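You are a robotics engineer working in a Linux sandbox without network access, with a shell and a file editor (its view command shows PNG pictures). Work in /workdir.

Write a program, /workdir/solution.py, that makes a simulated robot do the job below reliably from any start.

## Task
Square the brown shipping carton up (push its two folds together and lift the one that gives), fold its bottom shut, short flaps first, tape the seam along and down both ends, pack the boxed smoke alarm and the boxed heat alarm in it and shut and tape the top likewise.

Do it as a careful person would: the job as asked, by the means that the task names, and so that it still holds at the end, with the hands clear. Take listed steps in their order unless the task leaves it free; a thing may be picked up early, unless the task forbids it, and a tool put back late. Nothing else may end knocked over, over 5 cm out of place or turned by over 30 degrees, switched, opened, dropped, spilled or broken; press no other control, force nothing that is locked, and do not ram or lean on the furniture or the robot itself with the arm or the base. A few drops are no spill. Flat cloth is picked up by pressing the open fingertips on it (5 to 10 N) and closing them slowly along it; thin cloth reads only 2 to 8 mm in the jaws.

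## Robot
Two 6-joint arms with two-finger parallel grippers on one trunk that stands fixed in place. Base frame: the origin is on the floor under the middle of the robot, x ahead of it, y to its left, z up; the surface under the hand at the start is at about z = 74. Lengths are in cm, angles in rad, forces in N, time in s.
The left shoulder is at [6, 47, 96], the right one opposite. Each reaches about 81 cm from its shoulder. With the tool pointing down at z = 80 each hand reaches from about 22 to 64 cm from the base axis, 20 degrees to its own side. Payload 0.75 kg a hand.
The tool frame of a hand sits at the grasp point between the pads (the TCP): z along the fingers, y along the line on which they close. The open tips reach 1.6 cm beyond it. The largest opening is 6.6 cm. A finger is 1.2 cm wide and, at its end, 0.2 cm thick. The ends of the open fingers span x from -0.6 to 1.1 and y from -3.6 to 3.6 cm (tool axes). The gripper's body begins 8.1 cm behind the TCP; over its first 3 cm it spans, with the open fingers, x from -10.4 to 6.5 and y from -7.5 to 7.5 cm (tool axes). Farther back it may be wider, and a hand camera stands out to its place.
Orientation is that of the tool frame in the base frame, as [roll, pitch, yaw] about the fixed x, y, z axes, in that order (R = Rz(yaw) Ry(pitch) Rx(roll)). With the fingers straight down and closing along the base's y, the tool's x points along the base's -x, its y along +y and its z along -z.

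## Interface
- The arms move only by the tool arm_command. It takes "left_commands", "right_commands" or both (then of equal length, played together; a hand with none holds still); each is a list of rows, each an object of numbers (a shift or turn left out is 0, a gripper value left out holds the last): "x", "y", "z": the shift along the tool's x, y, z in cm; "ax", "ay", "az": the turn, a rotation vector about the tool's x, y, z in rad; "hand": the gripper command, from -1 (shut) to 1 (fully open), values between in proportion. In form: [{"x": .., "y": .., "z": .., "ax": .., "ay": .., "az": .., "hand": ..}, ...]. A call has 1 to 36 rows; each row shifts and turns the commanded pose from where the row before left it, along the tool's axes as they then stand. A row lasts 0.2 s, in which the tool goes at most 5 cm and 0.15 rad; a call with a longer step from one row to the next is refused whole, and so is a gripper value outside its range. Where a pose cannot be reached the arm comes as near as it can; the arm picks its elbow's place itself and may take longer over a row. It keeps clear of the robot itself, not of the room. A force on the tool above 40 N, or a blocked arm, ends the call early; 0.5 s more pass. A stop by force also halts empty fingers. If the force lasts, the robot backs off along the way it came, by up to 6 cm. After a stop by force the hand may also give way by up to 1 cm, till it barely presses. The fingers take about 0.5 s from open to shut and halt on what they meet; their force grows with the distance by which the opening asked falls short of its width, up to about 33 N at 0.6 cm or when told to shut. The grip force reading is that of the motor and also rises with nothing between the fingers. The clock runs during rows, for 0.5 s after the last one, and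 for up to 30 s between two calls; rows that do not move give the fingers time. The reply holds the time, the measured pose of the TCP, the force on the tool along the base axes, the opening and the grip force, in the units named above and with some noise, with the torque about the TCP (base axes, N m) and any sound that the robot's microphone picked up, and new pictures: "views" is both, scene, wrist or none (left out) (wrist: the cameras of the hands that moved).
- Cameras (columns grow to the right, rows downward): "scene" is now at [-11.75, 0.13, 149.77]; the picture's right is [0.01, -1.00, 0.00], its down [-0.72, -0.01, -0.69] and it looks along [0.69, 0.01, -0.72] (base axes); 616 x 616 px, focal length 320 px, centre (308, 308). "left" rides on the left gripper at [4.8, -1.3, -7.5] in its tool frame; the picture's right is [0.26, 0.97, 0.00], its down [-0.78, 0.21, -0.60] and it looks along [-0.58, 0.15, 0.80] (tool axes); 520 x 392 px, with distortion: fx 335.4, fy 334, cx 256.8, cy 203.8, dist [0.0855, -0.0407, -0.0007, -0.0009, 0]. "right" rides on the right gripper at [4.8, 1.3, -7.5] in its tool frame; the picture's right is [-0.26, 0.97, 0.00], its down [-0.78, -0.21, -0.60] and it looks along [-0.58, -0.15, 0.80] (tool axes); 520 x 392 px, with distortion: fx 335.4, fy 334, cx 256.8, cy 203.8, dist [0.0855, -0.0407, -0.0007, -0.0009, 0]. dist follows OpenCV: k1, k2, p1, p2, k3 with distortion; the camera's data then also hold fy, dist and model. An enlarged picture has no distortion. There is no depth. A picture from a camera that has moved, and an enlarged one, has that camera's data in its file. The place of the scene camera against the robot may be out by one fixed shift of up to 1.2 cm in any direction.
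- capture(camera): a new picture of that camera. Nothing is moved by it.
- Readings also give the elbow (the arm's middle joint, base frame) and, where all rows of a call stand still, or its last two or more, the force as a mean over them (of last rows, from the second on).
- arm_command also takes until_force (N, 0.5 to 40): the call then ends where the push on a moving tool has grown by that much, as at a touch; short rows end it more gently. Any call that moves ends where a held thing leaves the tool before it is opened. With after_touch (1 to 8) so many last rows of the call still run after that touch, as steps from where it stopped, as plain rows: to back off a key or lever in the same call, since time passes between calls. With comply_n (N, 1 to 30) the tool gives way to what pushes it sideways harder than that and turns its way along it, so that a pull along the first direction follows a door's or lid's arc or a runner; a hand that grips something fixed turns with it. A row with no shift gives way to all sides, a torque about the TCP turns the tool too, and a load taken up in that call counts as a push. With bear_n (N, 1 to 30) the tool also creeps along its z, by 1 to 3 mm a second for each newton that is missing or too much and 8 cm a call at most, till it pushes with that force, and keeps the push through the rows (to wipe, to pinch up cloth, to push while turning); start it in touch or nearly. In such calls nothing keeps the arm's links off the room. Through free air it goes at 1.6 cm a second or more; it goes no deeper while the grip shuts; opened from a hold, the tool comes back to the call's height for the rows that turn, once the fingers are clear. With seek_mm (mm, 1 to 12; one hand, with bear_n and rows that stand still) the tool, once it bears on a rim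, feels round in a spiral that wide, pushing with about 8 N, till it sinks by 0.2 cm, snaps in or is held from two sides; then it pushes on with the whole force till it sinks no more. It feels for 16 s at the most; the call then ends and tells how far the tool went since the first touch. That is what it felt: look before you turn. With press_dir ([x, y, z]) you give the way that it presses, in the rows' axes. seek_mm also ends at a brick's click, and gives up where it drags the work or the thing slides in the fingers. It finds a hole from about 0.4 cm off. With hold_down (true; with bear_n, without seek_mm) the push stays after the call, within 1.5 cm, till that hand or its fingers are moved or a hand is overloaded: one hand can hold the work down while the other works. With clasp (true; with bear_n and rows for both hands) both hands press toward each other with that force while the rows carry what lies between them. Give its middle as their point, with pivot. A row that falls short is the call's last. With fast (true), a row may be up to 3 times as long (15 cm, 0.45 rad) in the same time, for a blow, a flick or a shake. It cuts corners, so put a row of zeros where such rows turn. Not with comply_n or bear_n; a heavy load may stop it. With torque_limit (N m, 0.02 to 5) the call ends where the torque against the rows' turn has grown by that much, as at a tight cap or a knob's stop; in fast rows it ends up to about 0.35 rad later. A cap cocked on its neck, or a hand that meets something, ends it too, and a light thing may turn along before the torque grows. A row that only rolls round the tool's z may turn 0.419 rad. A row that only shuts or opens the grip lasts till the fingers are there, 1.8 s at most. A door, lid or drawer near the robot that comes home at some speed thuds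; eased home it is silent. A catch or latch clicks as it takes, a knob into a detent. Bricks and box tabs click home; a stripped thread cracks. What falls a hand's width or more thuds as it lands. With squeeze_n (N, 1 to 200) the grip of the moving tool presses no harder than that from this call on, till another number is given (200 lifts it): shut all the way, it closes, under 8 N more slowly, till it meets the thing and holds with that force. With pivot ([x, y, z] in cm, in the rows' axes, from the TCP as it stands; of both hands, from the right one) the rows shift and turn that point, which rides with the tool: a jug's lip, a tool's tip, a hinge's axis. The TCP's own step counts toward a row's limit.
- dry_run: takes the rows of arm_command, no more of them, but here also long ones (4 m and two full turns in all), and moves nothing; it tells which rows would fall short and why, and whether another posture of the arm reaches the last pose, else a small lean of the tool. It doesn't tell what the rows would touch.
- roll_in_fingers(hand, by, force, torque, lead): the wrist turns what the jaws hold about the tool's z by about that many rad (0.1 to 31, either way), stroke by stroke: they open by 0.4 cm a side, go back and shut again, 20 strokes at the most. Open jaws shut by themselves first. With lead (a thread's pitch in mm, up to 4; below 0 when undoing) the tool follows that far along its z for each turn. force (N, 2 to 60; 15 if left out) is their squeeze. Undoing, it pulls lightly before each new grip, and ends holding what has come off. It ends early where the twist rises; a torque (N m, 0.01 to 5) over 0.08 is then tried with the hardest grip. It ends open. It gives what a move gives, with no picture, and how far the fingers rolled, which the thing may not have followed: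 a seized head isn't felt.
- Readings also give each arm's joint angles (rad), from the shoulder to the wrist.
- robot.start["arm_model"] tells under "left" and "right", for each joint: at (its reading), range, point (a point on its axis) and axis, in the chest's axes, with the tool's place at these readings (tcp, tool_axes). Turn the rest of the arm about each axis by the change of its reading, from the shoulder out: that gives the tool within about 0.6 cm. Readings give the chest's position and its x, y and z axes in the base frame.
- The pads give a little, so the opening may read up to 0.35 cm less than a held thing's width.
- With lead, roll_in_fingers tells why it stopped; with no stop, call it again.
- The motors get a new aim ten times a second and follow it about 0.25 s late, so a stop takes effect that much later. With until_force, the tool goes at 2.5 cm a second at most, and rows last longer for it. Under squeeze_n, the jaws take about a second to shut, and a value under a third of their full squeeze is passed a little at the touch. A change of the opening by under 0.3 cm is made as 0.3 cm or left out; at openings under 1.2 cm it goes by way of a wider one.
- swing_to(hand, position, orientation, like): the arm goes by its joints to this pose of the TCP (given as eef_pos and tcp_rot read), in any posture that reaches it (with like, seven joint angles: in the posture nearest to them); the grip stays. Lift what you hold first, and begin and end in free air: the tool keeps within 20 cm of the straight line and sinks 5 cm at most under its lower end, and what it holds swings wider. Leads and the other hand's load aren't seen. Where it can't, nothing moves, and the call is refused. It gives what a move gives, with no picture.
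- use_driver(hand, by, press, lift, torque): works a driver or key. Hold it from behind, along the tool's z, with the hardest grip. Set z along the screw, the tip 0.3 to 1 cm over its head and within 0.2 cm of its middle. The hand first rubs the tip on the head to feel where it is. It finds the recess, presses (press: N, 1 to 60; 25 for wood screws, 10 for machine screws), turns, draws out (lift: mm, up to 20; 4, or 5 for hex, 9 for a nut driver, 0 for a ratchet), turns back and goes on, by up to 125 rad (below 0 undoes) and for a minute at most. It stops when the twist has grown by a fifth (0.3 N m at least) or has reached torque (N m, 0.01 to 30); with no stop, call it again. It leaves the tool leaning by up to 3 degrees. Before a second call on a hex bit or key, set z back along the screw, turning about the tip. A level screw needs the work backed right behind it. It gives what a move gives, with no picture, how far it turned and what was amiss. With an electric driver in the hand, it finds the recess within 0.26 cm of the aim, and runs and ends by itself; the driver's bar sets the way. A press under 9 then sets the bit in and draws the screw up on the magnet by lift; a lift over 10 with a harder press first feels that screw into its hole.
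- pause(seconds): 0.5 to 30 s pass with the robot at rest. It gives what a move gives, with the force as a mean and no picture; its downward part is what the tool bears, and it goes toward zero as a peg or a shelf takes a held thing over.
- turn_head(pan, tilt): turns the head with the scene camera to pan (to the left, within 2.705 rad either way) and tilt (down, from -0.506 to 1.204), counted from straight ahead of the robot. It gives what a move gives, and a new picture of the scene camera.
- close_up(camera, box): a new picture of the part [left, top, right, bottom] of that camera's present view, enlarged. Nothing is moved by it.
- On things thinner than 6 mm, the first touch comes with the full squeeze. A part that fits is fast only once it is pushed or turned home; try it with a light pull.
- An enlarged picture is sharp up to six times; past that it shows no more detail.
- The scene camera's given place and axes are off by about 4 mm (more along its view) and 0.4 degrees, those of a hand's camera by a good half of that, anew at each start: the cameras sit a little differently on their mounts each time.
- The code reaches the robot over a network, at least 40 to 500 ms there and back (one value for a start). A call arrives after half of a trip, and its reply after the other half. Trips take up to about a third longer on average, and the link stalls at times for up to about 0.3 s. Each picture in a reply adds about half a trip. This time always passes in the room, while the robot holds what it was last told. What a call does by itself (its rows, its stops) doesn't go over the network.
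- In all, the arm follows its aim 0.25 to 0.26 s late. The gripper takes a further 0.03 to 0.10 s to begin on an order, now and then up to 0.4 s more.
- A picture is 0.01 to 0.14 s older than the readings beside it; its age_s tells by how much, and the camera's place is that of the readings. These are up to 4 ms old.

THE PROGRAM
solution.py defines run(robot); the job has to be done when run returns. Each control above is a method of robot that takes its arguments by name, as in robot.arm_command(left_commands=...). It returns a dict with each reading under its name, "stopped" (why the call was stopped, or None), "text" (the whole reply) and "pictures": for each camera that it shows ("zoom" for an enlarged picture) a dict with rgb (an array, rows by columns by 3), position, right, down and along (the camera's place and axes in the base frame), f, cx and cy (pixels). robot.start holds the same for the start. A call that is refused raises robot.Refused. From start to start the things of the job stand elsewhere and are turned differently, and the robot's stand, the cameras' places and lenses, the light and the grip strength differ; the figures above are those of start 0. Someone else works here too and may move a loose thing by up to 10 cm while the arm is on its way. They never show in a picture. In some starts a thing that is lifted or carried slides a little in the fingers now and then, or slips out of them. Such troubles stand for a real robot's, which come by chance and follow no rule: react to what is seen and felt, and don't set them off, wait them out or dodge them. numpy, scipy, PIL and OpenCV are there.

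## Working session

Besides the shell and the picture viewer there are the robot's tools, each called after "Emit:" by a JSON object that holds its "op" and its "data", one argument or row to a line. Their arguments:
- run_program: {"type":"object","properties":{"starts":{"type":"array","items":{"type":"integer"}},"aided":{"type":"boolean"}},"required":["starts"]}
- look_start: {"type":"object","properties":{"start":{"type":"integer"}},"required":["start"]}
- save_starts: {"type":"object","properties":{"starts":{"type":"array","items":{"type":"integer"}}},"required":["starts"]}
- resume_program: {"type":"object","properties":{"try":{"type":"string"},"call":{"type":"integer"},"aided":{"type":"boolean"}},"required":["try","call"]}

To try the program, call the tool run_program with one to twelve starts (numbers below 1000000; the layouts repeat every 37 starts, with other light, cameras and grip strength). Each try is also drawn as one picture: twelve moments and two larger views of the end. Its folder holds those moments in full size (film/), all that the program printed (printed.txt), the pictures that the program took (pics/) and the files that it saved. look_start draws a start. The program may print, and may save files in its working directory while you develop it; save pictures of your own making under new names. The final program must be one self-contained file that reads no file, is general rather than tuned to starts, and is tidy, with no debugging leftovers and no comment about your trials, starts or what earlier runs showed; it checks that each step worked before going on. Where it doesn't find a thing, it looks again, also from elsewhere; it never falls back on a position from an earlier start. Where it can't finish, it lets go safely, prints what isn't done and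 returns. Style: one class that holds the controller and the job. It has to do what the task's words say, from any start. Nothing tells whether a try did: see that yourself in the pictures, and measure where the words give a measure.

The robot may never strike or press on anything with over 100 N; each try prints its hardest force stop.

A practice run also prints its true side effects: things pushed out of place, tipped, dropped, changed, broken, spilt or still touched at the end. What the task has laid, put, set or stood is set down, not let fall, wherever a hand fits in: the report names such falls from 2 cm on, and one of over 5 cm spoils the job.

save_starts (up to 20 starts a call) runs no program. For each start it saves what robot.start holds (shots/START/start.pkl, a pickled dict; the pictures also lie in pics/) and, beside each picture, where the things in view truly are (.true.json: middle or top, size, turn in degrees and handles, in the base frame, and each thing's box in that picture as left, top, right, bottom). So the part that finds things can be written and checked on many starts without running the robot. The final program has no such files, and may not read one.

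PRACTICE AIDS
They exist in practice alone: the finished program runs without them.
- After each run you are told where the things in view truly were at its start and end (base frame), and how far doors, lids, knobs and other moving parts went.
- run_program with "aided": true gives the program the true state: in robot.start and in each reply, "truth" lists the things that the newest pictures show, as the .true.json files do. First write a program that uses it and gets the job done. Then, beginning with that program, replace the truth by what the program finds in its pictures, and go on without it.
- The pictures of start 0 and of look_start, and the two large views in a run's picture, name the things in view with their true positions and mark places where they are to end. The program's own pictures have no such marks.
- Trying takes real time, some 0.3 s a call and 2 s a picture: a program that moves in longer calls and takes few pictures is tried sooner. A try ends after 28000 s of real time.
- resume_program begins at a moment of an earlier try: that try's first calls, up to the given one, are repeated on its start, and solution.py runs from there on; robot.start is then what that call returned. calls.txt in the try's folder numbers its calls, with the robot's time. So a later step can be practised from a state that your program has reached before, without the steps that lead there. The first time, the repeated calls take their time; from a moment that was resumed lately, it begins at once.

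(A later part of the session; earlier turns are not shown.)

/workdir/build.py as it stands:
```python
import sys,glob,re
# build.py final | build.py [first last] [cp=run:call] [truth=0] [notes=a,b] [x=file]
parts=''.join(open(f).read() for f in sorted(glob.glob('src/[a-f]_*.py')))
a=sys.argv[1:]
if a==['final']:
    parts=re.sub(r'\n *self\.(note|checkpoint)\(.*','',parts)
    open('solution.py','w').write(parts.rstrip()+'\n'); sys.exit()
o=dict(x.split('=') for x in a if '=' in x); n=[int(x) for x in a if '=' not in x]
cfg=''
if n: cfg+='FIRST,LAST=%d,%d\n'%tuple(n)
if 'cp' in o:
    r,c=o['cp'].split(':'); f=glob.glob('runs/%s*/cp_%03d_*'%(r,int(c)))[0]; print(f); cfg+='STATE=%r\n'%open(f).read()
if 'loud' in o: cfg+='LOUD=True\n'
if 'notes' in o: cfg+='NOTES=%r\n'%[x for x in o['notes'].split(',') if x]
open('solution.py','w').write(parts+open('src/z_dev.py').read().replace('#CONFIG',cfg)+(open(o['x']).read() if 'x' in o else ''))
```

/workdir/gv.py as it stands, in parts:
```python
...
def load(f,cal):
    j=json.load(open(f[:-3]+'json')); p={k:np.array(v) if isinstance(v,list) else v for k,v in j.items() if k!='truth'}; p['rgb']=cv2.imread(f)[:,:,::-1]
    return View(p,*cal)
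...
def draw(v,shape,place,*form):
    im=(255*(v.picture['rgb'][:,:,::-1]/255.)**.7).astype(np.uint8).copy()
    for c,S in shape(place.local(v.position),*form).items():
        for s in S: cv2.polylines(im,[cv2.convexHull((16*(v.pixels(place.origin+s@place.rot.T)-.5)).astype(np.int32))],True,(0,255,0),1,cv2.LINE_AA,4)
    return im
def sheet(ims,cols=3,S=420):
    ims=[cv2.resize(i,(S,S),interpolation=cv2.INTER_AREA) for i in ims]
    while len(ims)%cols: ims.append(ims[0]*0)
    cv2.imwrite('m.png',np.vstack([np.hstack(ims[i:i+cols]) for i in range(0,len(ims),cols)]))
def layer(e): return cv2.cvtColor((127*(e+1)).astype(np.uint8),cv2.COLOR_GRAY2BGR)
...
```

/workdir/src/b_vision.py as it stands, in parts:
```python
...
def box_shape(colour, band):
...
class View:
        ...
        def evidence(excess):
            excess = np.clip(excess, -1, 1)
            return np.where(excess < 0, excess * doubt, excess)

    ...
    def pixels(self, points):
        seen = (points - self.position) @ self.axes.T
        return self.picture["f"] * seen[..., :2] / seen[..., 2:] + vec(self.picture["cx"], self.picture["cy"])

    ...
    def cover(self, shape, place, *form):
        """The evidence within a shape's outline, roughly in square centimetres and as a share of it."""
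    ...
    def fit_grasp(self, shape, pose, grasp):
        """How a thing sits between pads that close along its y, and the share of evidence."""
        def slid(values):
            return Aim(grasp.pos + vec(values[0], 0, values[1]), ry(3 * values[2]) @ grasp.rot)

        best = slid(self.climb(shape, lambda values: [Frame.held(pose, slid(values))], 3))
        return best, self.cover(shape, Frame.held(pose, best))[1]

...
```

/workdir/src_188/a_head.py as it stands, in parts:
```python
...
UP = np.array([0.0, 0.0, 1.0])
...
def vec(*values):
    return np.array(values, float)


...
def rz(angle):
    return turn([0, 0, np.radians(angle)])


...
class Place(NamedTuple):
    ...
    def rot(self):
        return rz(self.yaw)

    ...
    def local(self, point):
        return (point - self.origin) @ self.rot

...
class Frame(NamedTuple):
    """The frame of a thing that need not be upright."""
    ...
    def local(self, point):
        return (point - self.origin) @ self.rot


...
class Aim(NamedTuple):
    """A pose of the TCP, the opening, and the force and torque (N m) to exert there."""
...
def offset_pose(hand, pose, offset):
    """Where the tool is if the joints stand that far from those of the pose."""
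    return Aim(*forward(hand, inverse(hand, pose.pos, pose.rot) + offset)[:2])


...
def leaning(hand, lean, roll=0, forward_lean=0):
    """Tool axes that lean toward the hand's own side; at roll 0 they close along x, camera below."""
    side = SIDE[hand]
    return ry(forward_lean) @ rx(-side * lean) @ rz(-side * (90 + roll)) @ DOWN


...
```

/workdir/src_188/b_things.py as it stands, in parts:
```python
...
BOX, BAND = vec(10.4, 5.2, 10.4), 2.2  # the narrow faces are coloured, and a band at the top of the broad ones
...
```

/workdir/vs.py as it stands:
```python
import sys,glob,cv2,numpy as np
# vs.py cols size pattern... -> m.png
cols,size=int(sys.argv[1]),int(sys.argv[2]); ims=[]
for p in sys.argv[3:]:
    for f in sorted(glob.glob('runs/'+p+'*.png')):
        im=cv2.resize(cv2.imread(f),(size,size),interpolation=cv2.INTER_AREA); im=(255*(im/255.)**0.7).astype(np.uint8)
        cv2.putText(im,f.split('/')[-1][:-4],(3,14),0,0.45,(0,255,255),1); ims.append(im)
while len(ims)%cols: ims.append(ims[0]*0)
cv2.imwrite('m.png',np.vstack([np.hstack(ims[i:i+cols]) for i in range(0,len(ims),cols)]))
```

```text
truly, at the end (base frame, cm): brown shipping carton middle [43.9, -7.5, 80.5], turned -41.0 degrees; boxed smoke alarm middle [44.1, -15.7, 77.3], turned -48.0 degrees; boxed heat alarm middle [33.5, -9.3, 79.9], turned 137.0 degrees; brown shipping carton back top flap middle [35.3, -17.3, 86.8], turned to 90.1 degrees (shut 90.0, open 0.0); brown shipping carton right top flap middle [44.1, -19.2, 86.4], turned to 90.0 degrees (shut 90.0, open 0.0); brown shipping carton back wall middle [32.5, -20.6, 80.5], turned to 90.1 degrees (shut 90.0, open 0.0); red tape gun middle [41.2, -47.7, 76.9], turned 8.0 degrees; brown shipping carton front top flap middle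 [41.1, -10.7, 86.8], turned to 90.3 degrees (shut 90.0, open 0.0); brown shipping carton right wall middle [47.4, -22.1, 80.5], turned to 89.9 degrees (shut 90.0, open 0.0); brown shipping carton left top flap middle [32.3, -8.8, 86.4], turned to 90.0 degrees (shut 90.0, open 0.0)
truly, parts that move: brown shipping carton left wall turns from 90 (shut) to 0 (open) degrees: 2 at the start, 2 to 134 on the way, 89.9 at the end; brown shipping carton left bottom flap turns from 90 (shut) to 0 (open) degrees: 0 at the start, 0 to 99.1 on the way, 89.7 at the end; brown shipping carton front bottom flap turns from 90 (shut) to 0 (open) degrees: 0 at the start, -3.5 to 90.3 on the way, 90 at the end; brown shipping carton back wall turns from 90 (shut) to 0 (open) degrees: 178 at the start, 46 to 178 on the way, 90.1 at the end; brown shipping carton back bottom flap turns from 90 (shut) to 0 (open) degrees: 0 at the start, -2 to 90.3 on the way, 90 at the end; brown shipping carton left top flap turns from 90 (shut) to 0 (open) degrees: 0 at the start, 0 to 97.9 on the way, 90 at the end; brown shipping carton front top flap turns from 90 (shut) to 0 (open) degrees: 0 at the start, -6 to 90.3 on the way, 90.3 at the end; brown shipping carton back top flap turns from 90 (shut) to 0 (open) degrees: 0 at the start, -7.4 to 90.3 on the way, 90.1 at the end

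start 217: the program ran to its end; ended at 1015 s after 475 calls; force stops 0; side effects: none; picture: runs/188_start217/film.png
truly, at the start (base frame, cm): brown shipping carton middle [38.7, -14.5, 74.2], turned -93.0 degrees; boxed smoke alarm middle [32.1, 10.6, 79.2], turned -107.0 degrees; brown shipping carton inside top [33.0, -14.2, 82.8], turned -93.0 degrees; boxed heat alarm middle [51.2, 16.9, 79.2], turned 48.0 degrees; brown shipping carton left bottom flap middle [28.6, -10.5, 74.9], turned to 0.0 degrees (shut 90.0, open 0.0); brown shipping carton front bottom flap middle [28.0, -13.9, 74.2], turned to 0.0 degrees (shut 90.0, open 0.0); brown shipping carton left wall middle [38.8, -11.0, 74.9], turned to 2.0 degrees (shut 90.0, open 0.0); brown shipping carton back bottom flap middle [27.2, -30.9, 75.2], turned to 0.0 degrees (shut 90.0, open 0.0); brown shipping carton back wall middle [37.8, -31.4, 75.2], turned to 178.0 degrees (shut 90.0, open 0.0); brown shipping carton left top flap middle [49.1, -11.5, 74.9], turned to 0.0 degrees (shut 90.0, open 0.0); brown shipping carton front top flap middle [49.3, -15.0, 74.2], turned to 0.0 degrees (shut 90.0, open 0.0); brown shipping carton back top flap middle [48.4, -32.0, 75.2], turned to 0.0 degrees (shut 90.0, open 0.0); carton leaflet middle [72.0, -21.6, 87.3], turned -76.0 degrees
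truly, at the end (base frame, cm): brown shipping carton middle [43.5, -7.9, 80.5], turned -42.0 degrees; boxed smoke alarm middle [41.7, -17.8, 79.9], turned 136.0 degrees; brown shipping carton inside top [37.7, -14.4, 74.8], turned -42.0 degrees; boxed heat alarm middle [33.3, -10.2, 79.9], turned 136.0 degrees; brown shipping carton back top flap middle [34.9, -17.6, 86.8], turned to 90.2 degrees (shut 90.0, open 0.0); brown shipping carton right top flap middle [43.6, -19.6, 86.4], turned to 90.0 degrees (shut 90.0, open 0.0); brown shipping carton back wall middle [32.0, -20.9, 80.5], turned to 90.2 degrees (shut 90.0, open 0.0); brown shipping carton right wall middle [46.8, -22.5, 80.5], turned to 89.8 degrees (shut 90.0, open 0.0); brown shipping carton front top flap middle [40.6, -11.1, 86.8], turned to 90.3 degrees (shut 90.0, open 0.0); brown shipping carton left top flap middle [31.9, -9.1, 86.4], turned to 90.0 degrees (shut 90.0, open 0.0); red tape gun middle [43.1, -53.7, 76.9], turned 3.0 degrees
truly, parts that move: brown shipping carton left bottom flap turns from 90 (shut) to 0 (open) degrees: 0 at the start, 0 to 102.3 on the way, 89.7 at the end; brown shipping carton front bottom flap turns from 90 (shut) to 0 (open) degrees: 0 at the start, -3.2 to 90.3 on the way, 90 at the end; brown shipping carton left wall turns from 90 (shut) to 0 (open) degrees: 2 at the start, 2 to 135 on the way, 89.8 at the end; brown shipping carton back bottom flap turns from 90 (shut) to 0 (open) degrees: 0 at the start, -5.8 to 90.3 on the way, 90 at the end; brown shipping carton back wall turns from 90 (shut) to 0 (open) degrees: 178 at the start, 45 to 178 on the way, 90.2 at the end; brown shipping carton left top flap turns from 90 (shut) to 0 (open) degrees: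 0 at the start, 0 to 97.9 on the way, 90 at the end; brown shipping carton front top flap turns from 90 (shut) to 0 (open) degrees: 0 at the start, -10 to 90.3 on the way, 90.3 at the end; brown shipping carton back top flap turns from 90 (shut) to 0 (open) degrees: 0 at the start, -6.5 to 90.3 on the way, 90.2 at the end
```

```bash
cd /workdir; cat runs/188_start216/printed.txt; head -3 runs/188_start216/calls.txt | cut -c1-200; grep -n -i "stop\|left the\|thud" runs/188_start216/calls.txt | cut -c1-200; awk '{printf "%s:%s ", $1, substr($4,1,3)}' runs/188_start216/calls.txt | tr ' ' '\n' | grep -v ":arm" | tr '\n' ' ' | cut -c1-2600; echo; ls runs/188_start216/pics | grep png | tr '\n' ' ' | sed 's/.png//g' | cut -c1-3000
```

```text
1 0.8 s swing_to
2 1.7 s swing_to
3 5.4 s arm_command
1:swi 2:swi 4:tur 6:clo 8:clo 10:clo 12:clo 14:clo 16:clo 18:clo 20:clo 22:clo 24:clo 26:cap 27:clo 28:cap 29:clo 30:cap 31:clo 35:clo 46:cap 47:clo 48:cap 49:clo 53:clo 66:cap 67:clo 68:cap 69:clo 70:cap 71:clo 77:clo 86:cap 87:clo 93:clo 105:cap 106:clo 109:clo 121:pau 125:clo 126:swi 127:swi 128:cap 129:clo 132:clo 134:clo 140:clo 146:clo 175:clo 176:clo 179:clo 185:clo 191:clo 193:clo 194:cap 195:clo 200:clo 206:clo 251:clo 252:clo 253:cap 254:clo 255:clo 258:clo 264:clo 268:clo 271:clo 278:clo 282:clo 289:cap 290:clo 291:cap 292:clo 293:clo 294:clo 295:cap 296:clo 297:cap 298:clo 303:clo 310:clo 311:clo 321:clo 322:clo 323:clo 324:clo 325:cap 326:clo 330:clo 336:clo 352:clo 353:clo 354:cap 355:clo 356:cap 357:clo 358:cap 359:clo 364:clo 371:clo 387:clo 388:clo 389:cap 390:clo 391:cap 392:clo 393:cap 394:clo 398:clo 406:clo 422:clo 423:clo 424:cap 425:clo 426:cap 427:clo 428:cap 429:clo 434:clo 440:clo 457:clo 458:clo 459:cap 460:clo 461:cap 462:clo 463:cap 464:clo 468:clo 474:clo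 485:swi 486:swi 487:clo 488:clo 489:clo 495:clo 522:clo 523:clo 526:clo 532:clo 537:clo 539:clo 540:cap 541:clo 546:clo 558:swi 559:swi 560:clo 566:clo 568:clo 569:cap 570:clo 571:cap 572:clo 573:cap 574:clo 575:cap 576:clo 577:cap 578:clo 582:clo 588:clo 625:swi 626:swi 627:clo 628:clo 629:cap 630:clo 631:cap 632:clo 633:cap 634:clo 635:cap 636:clo 642:clo 662:swi 663:swi 691:clo 692:clo 693:cap 694:clo 695:cap 696:clo 697:cap 698:clo 699:cap 700:clo 701:cap 702:clo 

000_left 000_right 000_scene 005_scene 008_zoom 010_zoom 013_zoom 015_zoom 017_zoom 020_zoom 022_zoom 025_zoom 027_zoom 030_zoom 032_scene 033_zoom 034_scene 035_zoom 036_scene 037_zoom 042_zoom 057_scene 058_zoom 059_scene 060_zoom 065_zoom 082_scene 083_zoom 084_scene 085_zoom 086_scene 087_zoom 094_zoom 105_scene 106_zoom 113_zoom 127_scene 128_zoom 131_zoom 151_zoom 154_scene 155_zoom 158_zoom 160_zoom 168_zoom 174_zoom 207_zoom 208_zoom 212_zoom 218_zoom 225_zoom 227_zoom 228_scene 229_zoom 234_zoom 241_zoom 290_zoom 291_zoom 292_scene 293_zoom 294_zoom 297_zoom 303_zoom 308_zoom 311_zoom 319_zoom 323_zoom 330_scene 331_zoom 332_scene 333_zoom 334_zoom 335_zoom 336_scene 337_zoom 338_scene 339_zoom 344_zoom 351_zoom 352_zoom 363_zoom 364_zoom 365_zoom 366_zoom 367_scene 368_zoom 372_zoom 378_zoom 395_zoom 396_zoom 397_scene 398_zoom 399_scene 400_zoom 401_scene 402_zoom 407_zoom 414_zoom 431_zoom 432_zoom 433_scene 434_zoom 435_scene 436_zoom 437_scene 438_zoom 442_zoom 450_zoom 467_zoom 468_zoom 469_scene 470_zoom 471_scene 472_zoom 473_scene 474_zoom 479_zoom 485_zoom 503_zoom 504_zoom 505_scene 506_zoom 507_scene 508_zoom 509_scene 510_zoom 514_zoom 520_zoom 533_zoom 534_zoom 535_zoom 542_zoom 570_zoom 571_zoom 574_zoom 580_zoom 586_zoom 588_zoom 589_scene 590_zoom 595_zoom 609_zoom 616_zoom 618_zoom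 619_scene 620_zoom 621_scene 622_zoom 623_scene 624_zoom 625_scene 626_zoom 627_scene 628_zoom 632_zoom 638_zoom 679_zoom 680_zoom 681_scene 682_zoom 683_scene 684_zoom 685_scene 686_zoom 687_scene 688_zoom 694_zoom 744_zoom 745_zoom 746_scene 747_zoom 748_scene 749_zoom 750_scene 751_zoom 752_scene 753_zoom 754_scene 755_zoom 
```

```bash
cd /workdir && python3 vs.py 5 360 188_start216/pics/344_ 188_start216/pics/351_ 188_start216/pics/372_ 188_start216/pics/378_ 188_start216/pics/395_ 188_start216/pics/407_ 188_start216/pics/414_ 188_start216/pics/450_ 188_start216/pics/485_ 188_start216/pics/514_ 188_start216/pics/520_ 188_start216/pics/533_ 188_start216/pics/534_ 188_start216/pics/535_ 188_start216/pics/542_; sed -n 468,490p runs/188_start216/calls.txt | tr '\n' ';'
```

```text
468 821.7 s close_up;469 822.9 s arm_command;470 824.5 s arm_command;471 826.0 s arm_command;472 828.1 s arm_command;473 832.0 s arm_command;474 832.2 s close_up;475 835.7 s arm_command;476 837.1 s arm_command;477 838.3 s arm_command;478 839.8 s arm_command;479 841.5 s arm_command;480 842.6 s arm_command;481 844.2 s arm_command;482 845.3 s arm_command;483 846.8 s arm_command;484 850.5 s arm_command;485 851.3 s swing_to;486 852.2 s swing_to;487 852.4 s close_up;488 852.7 s close_up;489 852.9 s close_up;490 855.9 s arm_command;
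```

View /workdir/m.png

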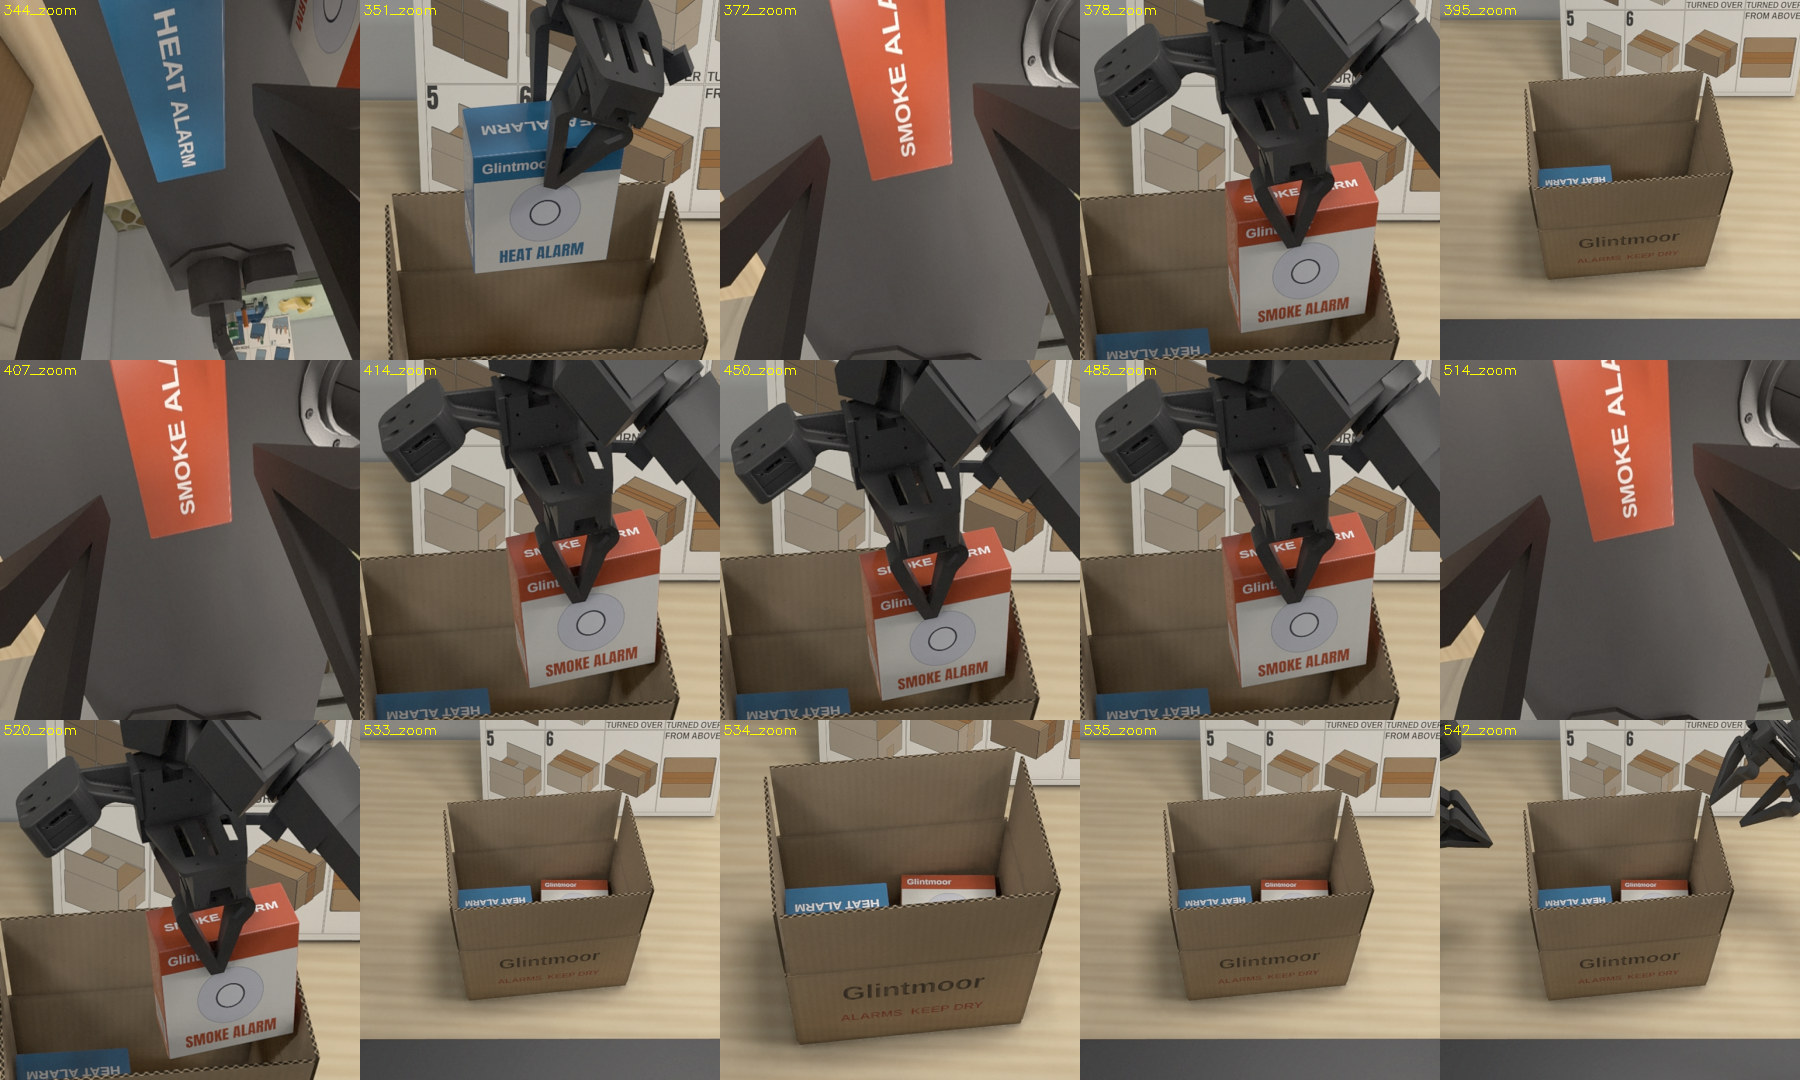

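```bash
cd /workdir && python3 build.py notes=x && grep -h "box held" runs/1[5-7]*/log.txt | sed 's/[][]/ /g' | awk '{print $4,$6,$8,$10}' | python3 -c "
import sys,numpy as np
a=np.array([list(map(float,l.split())) for l in sys.stdin if len(l.split())==4]); print(len(a)); np.set_printoptions(precision=2,suppress=True)
for nm,b in (('even',a[::2]),('odd',a[1::2])): print(nm, np.percentile(b,[0,5,50,95,100],axis=0))"
```

```text
97
even [[-0.4  -0.69 -5.52  0.34]
 [-0.23 -0.35 -4.21  0.35]
 [ 0.23  0.05 -1.72  0.42]
 [ 1.05  0.54  1.88  0.47]
 [ 1.84  0.76  4.99  0.51]]
odd [[-0.53 -0.7  -4.18  0.35]
 [-0.08 -0.47 -4.02  0.36]
 [ 0.26  0.07 -1.31  0.42]
 [ 1.2   0.42  1.59  0.47]
 [ 1.72  0.68  4.63  0.49]]
```

Emit:
{"op": "run_program", "data": {
  "starts": [216,209],
  "aided": true
}}

```text
start 216: the program ran to its end; ended at 921 s after 499 calls; force stops 0; side effects: none; picture: runs/189_start216/film.png
truly, at the start (base frame, cm): brown shipping carton middle [39.0, -5.5, 74.2], turned -90.0 degrees; boxed smoke alarm middle [32.1, 23.0, 79.2], turned -50.0 degrees; brown shipping carton inside top [33.3, -5.5, 82.8], turned -90.0 degrees; boxed heat alarm middle [49.2, 20.3, 79.2], turned 155.0 degrees; brown shipping carton left wall middle [39.0, -2.0, 74.9], turned to 2.0 degrees (shut 90.0, open 0.0); brown shipping carton left bottom flap middle [28.8, -2.0, 74.9], turned to 0.0 degrees (shut 90.0, open 0.0); brown shipping carton front bottom flap middle [28.4, -5.5, 74.2], turned to 0.0 degrees (shut 90.0, open 0.0); brown shipping carton back wall middle [39.0, -22.5, 75.2], turned to 178.0 degrees (shut 90.0, open 0.0); brown shipping carton back bottom flap middle [28.4, -22.5, 75.2], turned to 0.0 degrees (shut 90.0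, open 0.0); brown shipping carton left top flap middle [49.2, -2.0, 74.9], turned to 0.0 degrees (shut 90.0, open 0.0); brown shipping carton front top flap middle [49.6, -5.5, 74.2], turned to 0.0 degrees (shut 90.0, open 0.0); brown shipping carton back top flap middle [49.6, -22.5, 75.2], turned to 0.0 degrees (shut 90.0, open 0.0)
truly, at the end (base frame, cm): brown shipping carton middle [43.7, -7.4, 80.5], turned -42.0 degrees; boxed smoke alarm middle [41.6, -17.3, 79.9], turned -38.0 degrees; boxed heat alarm middle [33.5, -8.6, 79.9], turned 137.0 degrees; brown shipping carton back top flap middle [35.0, -17.1, 86.8], turned to 90.1 degrees (shut 90.0, open 0.0); brown shipping carton right top flap middle [43.8, -19.1, 86.4], turned to 90.0 degrees (shut 90.0, open 0.0); brown shipping carton back wall middle [32.1, -20.3, 80.5], turned to 90.2 degrees (shut 90.0, open 0.0); red tape gun middle [43.2, -48.4, 76.9], turned 8.0 degrees; brown shipping carton right wall middle [47.0, -22.0, 80.5], turned to 89.8 degrees (shut 90.0, open 0.0); brown shipping carton front top flap middle [40.8, -10.6, 86.8], turned to 90.3 degrees (shut 90.0, open 0.0); brown shipping carton left top flap middle [32.1, -8.5, 86.4], turned to 90.0 degrees (shut 90.0, open 0.0)
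truly, parts that move: brown shipping carton left wall turns from 90 (shut) to 0 (open) degrees: 2 at the start, 2 to 135 on the way, 89.8 at the end; brown shipping carton left bottom flap turns from 90 (shut) to 0 (open) degrees: 0 at the start, 0 to 99.6 on the way, 89.7 at the end; brown shipping carton front bottom flap turns from 90 (shut) to 0 (open) degrees: 0 at the start, -4.5 to 90.3 on the way, 90 at the end; brown shipping carton back wall turns from 90 (shut) to 0 (open) degrees: 178 at the start, 45 to 178 on the way, 90.2 at the end; brown shipping carton back bottom flap turns from 90 (shut) to 0 (open) degrees: 0 at the start, -2.2 to 90.3 on the way, 90 at the end; brown shipping carton left top flap turns from 90 (shut) to 0 (open) degrees: 0 at the start, 0 to 97.9 on the way, 90 at the end; brown shipping carton front top flap turns from 90 (shut) to 0 (open) degrees: 0 at the start, -6.8 to 90.3 on the way, 90.3 at the end; brown shipping carton back top flap turns from 90 (shut) to 0 (open) degrees: 0 at the start, -7.3 to 90.3 on the way, 90.1 at the end
335 retry pack_box the smoke alarm has slid in the fingers  | (38.4 -2.0 80.5|3) [37.7 10.2 80.5] [29.7 -2.5 80.5] wall 90 B - - - 90 T 0 -0 -2 -0
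357 fallen smoke alarm 0 (52.2 -49.9 74.0|56) -0.44 0.81  
499 end  | (37.9 -13.9 80.5|48) wall - B - - - 90 T 90 90 90 90

start 209: the program ran to its end; ended at 1428 s after 743 calls; force stops 0; side effects: none; picture: runs/189_start209/film.png
truly, at the start (base frame, cm): brown shipping carton middle [38.5, -12.2, 74.2], turned -91.0 degrees; boxed smoke alarm middle [37.6, 9.0, 79.2], turned -17.0 degrees; brown shipping carton inside top [32.8, -12.1, 82.8], turned -91.0 degrees; boxed heat alarm middle [60.8, 3.9, 79.2], turned 156.0 degrees; brown shipping carton front bottom flap middle [27.9, -12.1, 74.2], turned to 0.0 degrees (shut 90.0, open 0.0); brown shipping carton left bottom flap middle [28.3, -8.6, 74.9], turned to 0.0 degrees (shut 90.0, open 0.0); brown shipping carton left wall middle [38.5, -8.7, 74.9], turned to 2.0 degrees (shut 90.0, open 0.0); brown shipping carton back bottom flap middle [27.7, -29.1, 75.2], turned to 0.0 degrees (shut 90.0, open 0.0); brown shipping carton back wall middle [38.3, -29.2, 75.2], turned to 178.0 degrees (shut 90.0, open 0.0); brown shipping carton left top flap middle [48.8, -8.8, 74.9], turned to 0.0 degrees (shut 90.0, open 0.0); brown shipping carton front top flap middle [49.1, -12.3, 74.2], turned to 0.0 degrees (shut 90.0, open 0.0); brown shipping carton back top flap middle [48.9, -29.3, 75.2], turned to 0.0 degrees (shut 90.0, open 0.0)
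truly, at the end (base frame, cm): brown shipping carton middle [42.9, -7.4, 80.5], turned -43.0 degrees; boxed smoke alarm middle [40.7, -17.1, 79.9], turned -42.0 degrees; brown shipping carton inside top [37.0, -13.8, 74.8], turned -43.0 degrees; boxed heat alarm middle [33.0, -9.4, 79.9], turned 137.0 degrees; brown shipping carton back top flap middle [34.1, -17.0, 86.8], turned to 90.1 degrees (shut 90.0, open 0.0); brown shipping carton right top flap middle [42.8, -19.2, 86.4], turned to 90.0 degrees (shut 90.0, open 0.0); brown shipping carton back wall middle [31.2, -20.2, 80.5], turned to 90.3 degrees (shut 90.0, open 0.0); brown shipping carton right wall middle [46.0, -22.1, 80.5], turned to 89.7 degrees (shut 90.0, open 0.0); brown shipping carton front top flap middle [40.0, -10.6, 86.8], turned to 90.3 degrees (shut 90.0, open 0.0); brown shipping carton left top flap middle [31.3, -8.5, 86.4], turned to 90.0 degrees (shut 90.0, open 0.0); red tape gun middle [48.2, -58.7, 76.9], turned 4.0 degrees
truly, parts that move: brown shipping carton front bottom flap turns from 90 (shut) to 0 (open) degrees: 0 at the start, -5.7 to 90.3 on the way, 90 at the end; brown shipping carton left bottom flap turns from 90 (shut) to 0 (open) degrees: 0 at the start, 0 to 102.1 on the way, 89.7 at the end; brown shipping carton left wall turns from 90 (shut) to 0 (open) degrees: 2 at the start, 2 to 135 on the way, 89.7 at the end; brown shipping carton back bottom flap turns from 90 (shut) to 0 (open) degrees: 0 at the start, -5.7 to 90.3 on the way, 90 at the end; brown shipping carton back wall turns from 90 (shut) to 0 (open) degrees: 178 at the start, 45 to 178 on the way, 90.3 at the end; brown shipping carton left top flap turns from 90 (shut) to 0 (open) degrees: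 0 at the start, 0 to 97.9 on the way, 90 at the end; brown shipping carton front top flap turns from 90 (shut) to 0 (open) degrees: 0 at the start, -8.2 to 90.3 on the way, 90.3 at the end; brown shipping carton back top flap turns from 90 (shut) to 0 (open) degrees: 0 at the start, -9.4 to 90.3 on the way, 90.1 at the end
256 retry tape the tape broke  | (37.7 -14.8 88.9|49) wall 90 B 90 90 90 90 T 0 - 2 -1 gun x -0.9 tilt 90
303 lane 0  
310 lane 0.90  
314 lane -0.90  
316 retry tape the tape did not stick to the first end wall  | (37.6 -15.1 88.9|49) wall 90 B 90 90 90 90 T 0 - 4 -2 gun x -3.3 tilt 84
576 lane 0  
580 lane 0.90  
586 lane -0.90  
588 retry tape the tape did not stick to the first end wall  | (37.8 -14.7 80.5|48) wall 90 B 90 - 90 90 T 90 90 88 90 gun x -3.5 tilt 85
638 lane 0  
643 lane 0.90  
648 lane -0.90  
650 retry tape the tape did not stick to the first end wall  | (37.4 -14.2 80.5|47) wall 90 B 90 - 90 90 T 90 90 89 90 gun x -3.1 tilt 85
743 end  | (37.0 -13.8 80.5|47) wall - B - - - 90 T 90 90 90 90
```

```bash
cd /workdir && grep -E "calibrated|box held|q wrist|gun held" runs/189_start216/log.txt | cut -c1-230; echo; grep -E "calibrated|box held|gun held|held shut" runs/189_start209/log.txt | cut -c1-230; echo; sed -n '/^2[0-9][0-9] gun held/,/^256 retry/p' runs/189_start209/log.txt | cut -c1-130 | head -40; ls runs/189_start216/*box_held*
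```

```text
25 calibrated 19 [-0.56 -0.75  0.11  0.13 -0.46 -0.8 ] [-0.78 -0.02  0.3   0.4  -0.59 -0.  ] [-0.43 -0.03  0.44 -1.23  2.94  0.  ] 0.06  
34 q wrist [ 0.28 -0.39  0.  ] 3.02 0.83  
55 q wrist [-0.17  0.51  0.  ] -0.53 0.84  
206 gun held [-5.06 -1.69  3.11] [ 0.   -2.55 -0.  ] 0.43  
302 q wrist [-0.27  0.29  0.  ] -4.83 0.82  
308 box held [-0.44  0.   -0.19] [-0.  -4.6 -0. ] 0.43  
328 q wrist [-0.17  0.62  0.  ] -4.58 0.89  
334 box held [0.37 0.   2.99] [0.  0.2 0. ] 0.51  
365 q wrist [-0.19  0.59  0.  ] -4.51 0.89  
372 box held [0.02 0.   1.39] [ 0.   -4.35  0.  ] 0.50  
452 gun held [-5.06 -1.69  2.91] [ 0.   -6.49 -0.  ] 0.45  

25 calibrated 15 [-0.26 -0.08  0.47  0.26  0.15 -0.3 ] [-1.53  0.24  0.53  4.13 -0.1  -0.  ] [-0.44 -0.28 -0.28  2.17  1.03  0.  ] 0.11  
46 calibrated 30 [-0.    0.01  0.25  0.3  -0.01 -0.46] [-1.95  0.21  0.46  5.05 -0.67  0.  ] [-0.6  -0.19 -0.19  2.19  1.05 -0.  ] 0.07  
220 held shut [0.49 7.33 0.5 ]  
235 gun held [-5.12 -1.69  2.39] [ 0.  -7.8  0. ] 0.46  
283 held shut [-0.08  7.71  0.5 ]  
297 gun held [-4.86 -1.69  2.41] [ 0.   -7.68 -0.  ] 0.45  
347 held shut [0.07 7.65 0.48]  
361 gun held [-4.84 -1.69  3.02] [  0.   -11.18  -0.  ] 0.48  
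465 box held [ 1.14  0.   -0.69] [-0.   -2.48 -0.  ] 0.34  
496 box held [ 0.9   0.   -0.63] [ 0.   -4.22  0.  ] 0.38  
554 held shut [-0.23  7.53  0.56]  
570 gun held [-5.24 -1.69  2.42] [ 0.   -7.17 -0.  ] 0.46  
618 held shut [0.31 7.51 0.57]  
633 gun held [-5.18 -1.69  2.42] [ 0.   -7.03  0.  ] 0.46  
680 held shut [-0.21  7.53  0.59]  
696 gun held [-5.04 -1.69  2.84] [  0.   -10.54  -0.  ] 0.48  

235 gun held [-5.12 -1.69  2.39] [ 0.  -7.8  0. ] 0.46  
238 q arrival 0.05 [-0.    0.03  0.04]  
239 roll [-13.4  -4.7  -5. ] [0.38 0.42 0.07] rip 
240 roll [-13.   -1.5  -5. ] [ 0.14  0.77 -0.09] rip 
241 roll [-12.2   0.   -5. ] [ 0.05  0.4  -0.23]  
242 roll [-12.2   0.4  -5. ] [ 0.    0.44 -0.05]  
243 roll [-12.2   0.8  -5. ] [0.14 0.55 0.12]  
244 roll [-12.2   1.2  -5. ] [0.44 1.28 0.42]  
245 roll [-12.2   1.6  -5. ] [0.66 2.32 0.61]  
246 roll [-9.   1.6 -5. ] [ 0.1  -0.08 -0.02] snap, rip 
247 roll [-1.8  1.6 -5. ] [-0.04  0.29  0.04] rip, rip 
247 on top  
252 roll [10.2  1.6 35. ] [-0.09 -0.08 -0.13] rip, rip, rip, rip 
253 roll [12.   1.5 50. ] [-0.09 -0.32 -0.18] rip 
254 roll [12.8  1.5 56. ] [-0.41  1.28 -1.66]  
254 far edge  
255 roll [13.4 -1.6 65. ] [ 0.01 -0.86 -0.09] rip 
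256 retry tape the tape broke  | (37.7 -14.8 88.9|49) wall 90 B 90 90 90 90 T 0 - 2 -1 gun x -0.9 tilt 90
297 gun held [-4.86 -1.69  2.41] [ 0.   -7.68 -0.  ] 0.45  
300 q arrival 0.41 [-0.16  0.37  0.07]  
302 roll [-13.4  -4.7  -5. ] [0.16 0.39 0.01] rip 
303 roll [-13.   -1.5  -5. ] [ 0.07  0.75 -0.13]  
303 lane 0  
304 roll [-15.3  -1.5  -5. ] [-0.15  0.15 -0.07]  
305 q arrival 0.20 [-0.11  0.15 -0.07]  
309 roll [-13.4  -4.7  -5. ] [0.24 0.87 0.15]  
310 roll [-12.5  -1.5  -5. ] [0.   0.96 0.07]  
310 lane 0.90  
311 roll [-14.6  -1.5  -5. ] [-0.2   0.06  0.09]  
312 q arrival 0.14 [ 0.04 -0.11  0.08]  
313 roll [-13.4  -4.7  -5. ] [0.36 1.15 0.25]  
314 roll [-12.2  -1.5  -5. ] [0.11 1.09 0.16]  
314 lane -0.90  
315 roll [-14.2  -1.5  -5. ] [-0.25  0.2   0.16]  
316 retry tape the tape did not stick to the first end wall  | (37.6 -15.1 88.9|49) wall 90 B 90 90 90 90 T 0 - 4 -2 gun x -3.3 ti
324 q arrival 0.21 [-0.07 -0.2   0.01] snap 
328 q down [75.77  0.09 -1.16  3.3 ]  
329 q down [75.59  0.11  0.56  3.4 ]  
330 q down [75.39  0.11  1.41  2.  ]  
331 q down [75.2   0.12 -0.93  3.7 ]  
runs/189_start216/g308_box_held.json
runs/189_start216/g308_box_held.png
runs/189_start216/g334_box_held.json
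runs/189_start216/g334_box_held.png
runs/189_start216/g372_box_held.json
runs/189_start216/g372_box_held.png
```

```bash
cd /workdir && cat > hb.py <<'E'
# offline in-hand fits
from gv import *
def held(f):
    j=json.load(open(f[:-3]+'json')); v=load(f,(np.array(j['corr']),np.array(j['tint']))); r=j['read']
    read=Aim(np.array(r['right_eef_pos']),Rotation.from_euler('xyz',r['right_tcp_rot']).as_matrix())
    return v,offset_pose('right',read,np.array(j['offset'][1])),j
def box_grasp(pose):
    lean=20 if abs(pose.rot[2,2])<0.975 else 0
    return Aim(vec(0 if lean else 1.7,0,BOX[2]-1.5),rz(-90)@leaning('right',lean))
def colour(v,pose):
    c=v.pixels(pose.pos).astype(int); s=lambda k:np.maximum(v.evidence[k][max(c[1]-150,0):c[1]+80,max(c[0]-150,0):c[0]+150],0).__gt__(0.9).sum()
    return 'red' if s('red')>s('blue') else 'blue'
if __name__=='__main__':
    ims=[]
    for f in ('runs/189_start216/g334_box_held.png','runs/189_start216/g372_box_held.png','runs/189_start209/g496_box_held.png'):
        v,pose,j=held(f); g=box_grasp(pose); c=colour(v,pose); sh=box_shape(c,BAND); b,s=v.fit_grasp(sh,pose,g)
        t=[t for t in j['truth'] if 'boxed' in t['name'] and t['centre'][2]>95][0]
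        print(c,b.pos-g.pos,s,v.cover(sh,Frame.held(pose,g)),v.cover(sh,Frame.held(pose,b)),t['centre'],t['yaw'],t.get('tilt'),Frame.held(pose,g).origin+5.2*UP,'eye',Frame.held(pose,g).local(v.position))
        ims+=[draw(v,sh,Frame.held(pose,g)),draw(v,sh,Frame.held(pose,b)),layer(v.evidence[c])]
    sheet(ims,3,400)
E
python3 hb.py
```

```text
red [0.37 0.   2.99] 0.5130551101425432 (np.float64(0.03324216322308536), 0.000415031221753683) (np.float64(38.33352792802033), 0.5130551101425432) [37.4, -7.9, 97.7] -82.0 8 [37.09 -8.38 99.99] eye [ 6.35 54.78 49.44]
red [0.02 0.   1.39] 0.4978766138737165 (np.float64(24.42359659094559), 0.30721291940985324) (np.float64(38.307363313985), 0.4978766138737165) [37.7, -7.9, 99.2] -82.0 7 [36.91 -8.65 99.88] eye [ 5.28 54.3  50.07]
red [ 0.9   0.   -0.63] 0.38382529401205184 (np.float64(18.986376238727), 0.19916979388118136) (np.float64(36.93284494337311), 0.38382529401205184) [39.4, -9.8, 103.0] -86.0 1 [ 38.8  -9.  102.7] eye [11.92 52.14 50.05]
```

View /workdir/m.png

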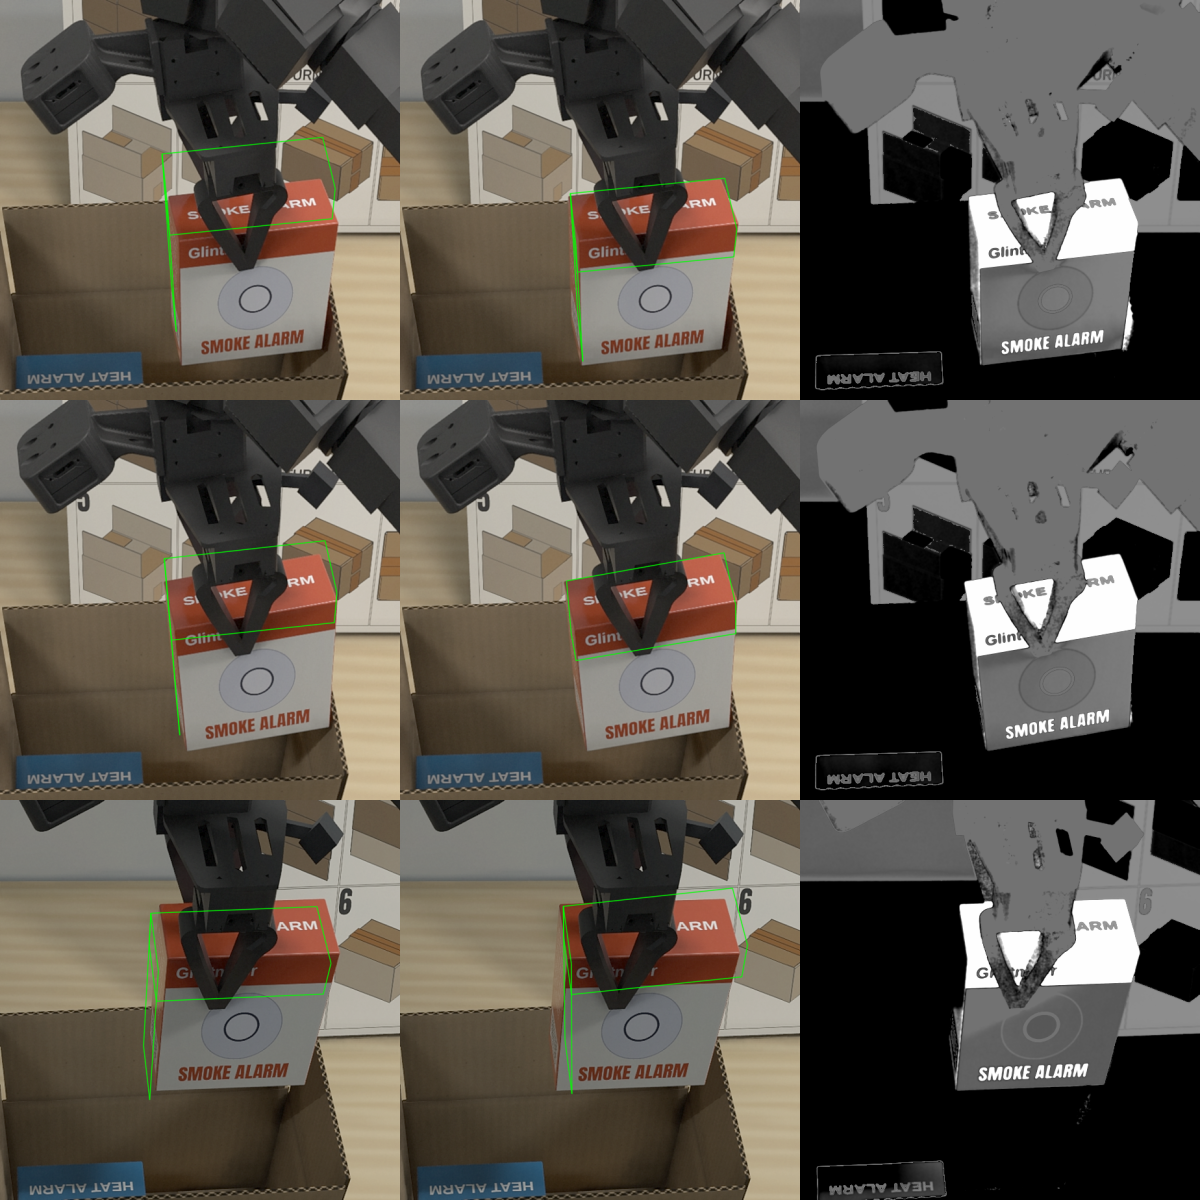

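```bash
cd /workdir && cp final_188.py solution.py && wc -l solution.py && grep -n "def measure_box" -A60 src/e_job* | head -150
```

```text
1810 solution.py
146:    def measure_box(self, name, grasp):
147-        """How a box sits in the right hand, which took it with that grasp."""
148-        view = self.look(self.aim["right"].pos - 3 * UP, 13)
149-        held, share = view.fit_grasp(self.seen[name][0], self.measured("right"), grasp)
150-        self.note("box held", held.pos - grasp.pos, np.degrees(rotvec(held.rot @ grasp.rot.T)), share)
151-        if share < 0.2 or held.steps_to(grasp, 1.8, 0.15) > 1:
152-            raise Trouble(f"the {name} has slid in the fingers")
153-        return held
154-
155-    def pack_box(self, name, along, grasp):
156-        """Stands a box in the carton, that far along the seam from its middle."""
157-        if self.is_packed(name):
158-            return
159-        self.park_boxes()
160-        box = self.seen[name][1]
161-        box = Place(box.origin, wrap(box.yaw - 90, 180) + 90)
162-        entry, place = (Place(self.carton.at(0, y, 0), self.carton.yaw + 90).level(TABLE + 2 * BOARD)
163-                        for y in (min(0.7 * along, 0), along))
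164-        box = self.take_box(name, box, "right", grasp)
165-        self.move(2.0, right=self.on_box(box, grasp, 14))
166-        self.travel(right=self.on_box(entry, grasp, 22.7))
167-        grasp = self.measure_box(name, grasp)
168-        self.confirm("carton")
169-        self.move(1.5, right=[self.on_box(entry, grasp, 14), self.on_box(place, grasp, 12)])
170-        self.settle("right")
171-        self.note("over", self.tool_point("right", np.zeros(3)))
172-        self.set_down("right", grasp, place)
173-        self.move(right=self.on_box(entry, grasp, 18, OPEN, 0))
174-        self.go_home("right")
175-        if not self.is_packed(name):
176-            raise Trouble(f"the {name} is not in the carton")
177-
178-    def pack(self):
179-        self.persist(self.spread_long_flaps)
180-        self.persist(self.park_boxes)
181-        for along, offset, lean in ((5.7, 0, 20), (-5.7, 1.7, 0)):
182-            name = max(self.unpacked, key=lambda name: self.seen[name][1].origin[0])
183-            grasp = Aim(vec(offset, 0, BOX[2] - 1.5), rz(-90) @ leaning("right", lean))
184-            self.persist(self.pack_box, name, along, grasp, tries=8)
185-            self.unpacked.remove(name)
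186-            self.astray.discard(name)
187-
188-    # ------------------------------------------------------------------------ squaring up
189-
190-    def drag_flat(self, flat, angle, goal):
191-        """Slides the flat carton with both hands, which turns it too, or else with the one that reaches it."""
192-        def reaches(hand, spot, rot):
193-            return self.hovering(hand, flat, spot, rot, 14) > 0.1
194-
195-        contacts = {hand: ((-2, 11 * side - 1, 1.3), leaning(hand, 30)) for hand, side in SIDE.items()}
196-        if not all(reaches(hand, *contacts[hand]) for hand in SIDE):
197-            contacts = {hand: ((-2, -1, 1.3), rot) for hand, (spot, rot) in contacts.items()
198-                        if reaches(hand, spot, rot)}
199-        if not contacts:
200-            raise Trouble("the flat carton is out of reach")
201-        self.drag("carton", flat, goal, contacts, 2.5 + WIDTH * sin(angle))
202-
203-    def lay_out(self):
204-        """Brings the carton, unless it is well open, to where both hands get at its folds."""
205-        goal = Place(vec(38, max(-12, self.gun_home.origin[1] + 37.5), TABLE), 0)
206-        for _ in range(7):
```

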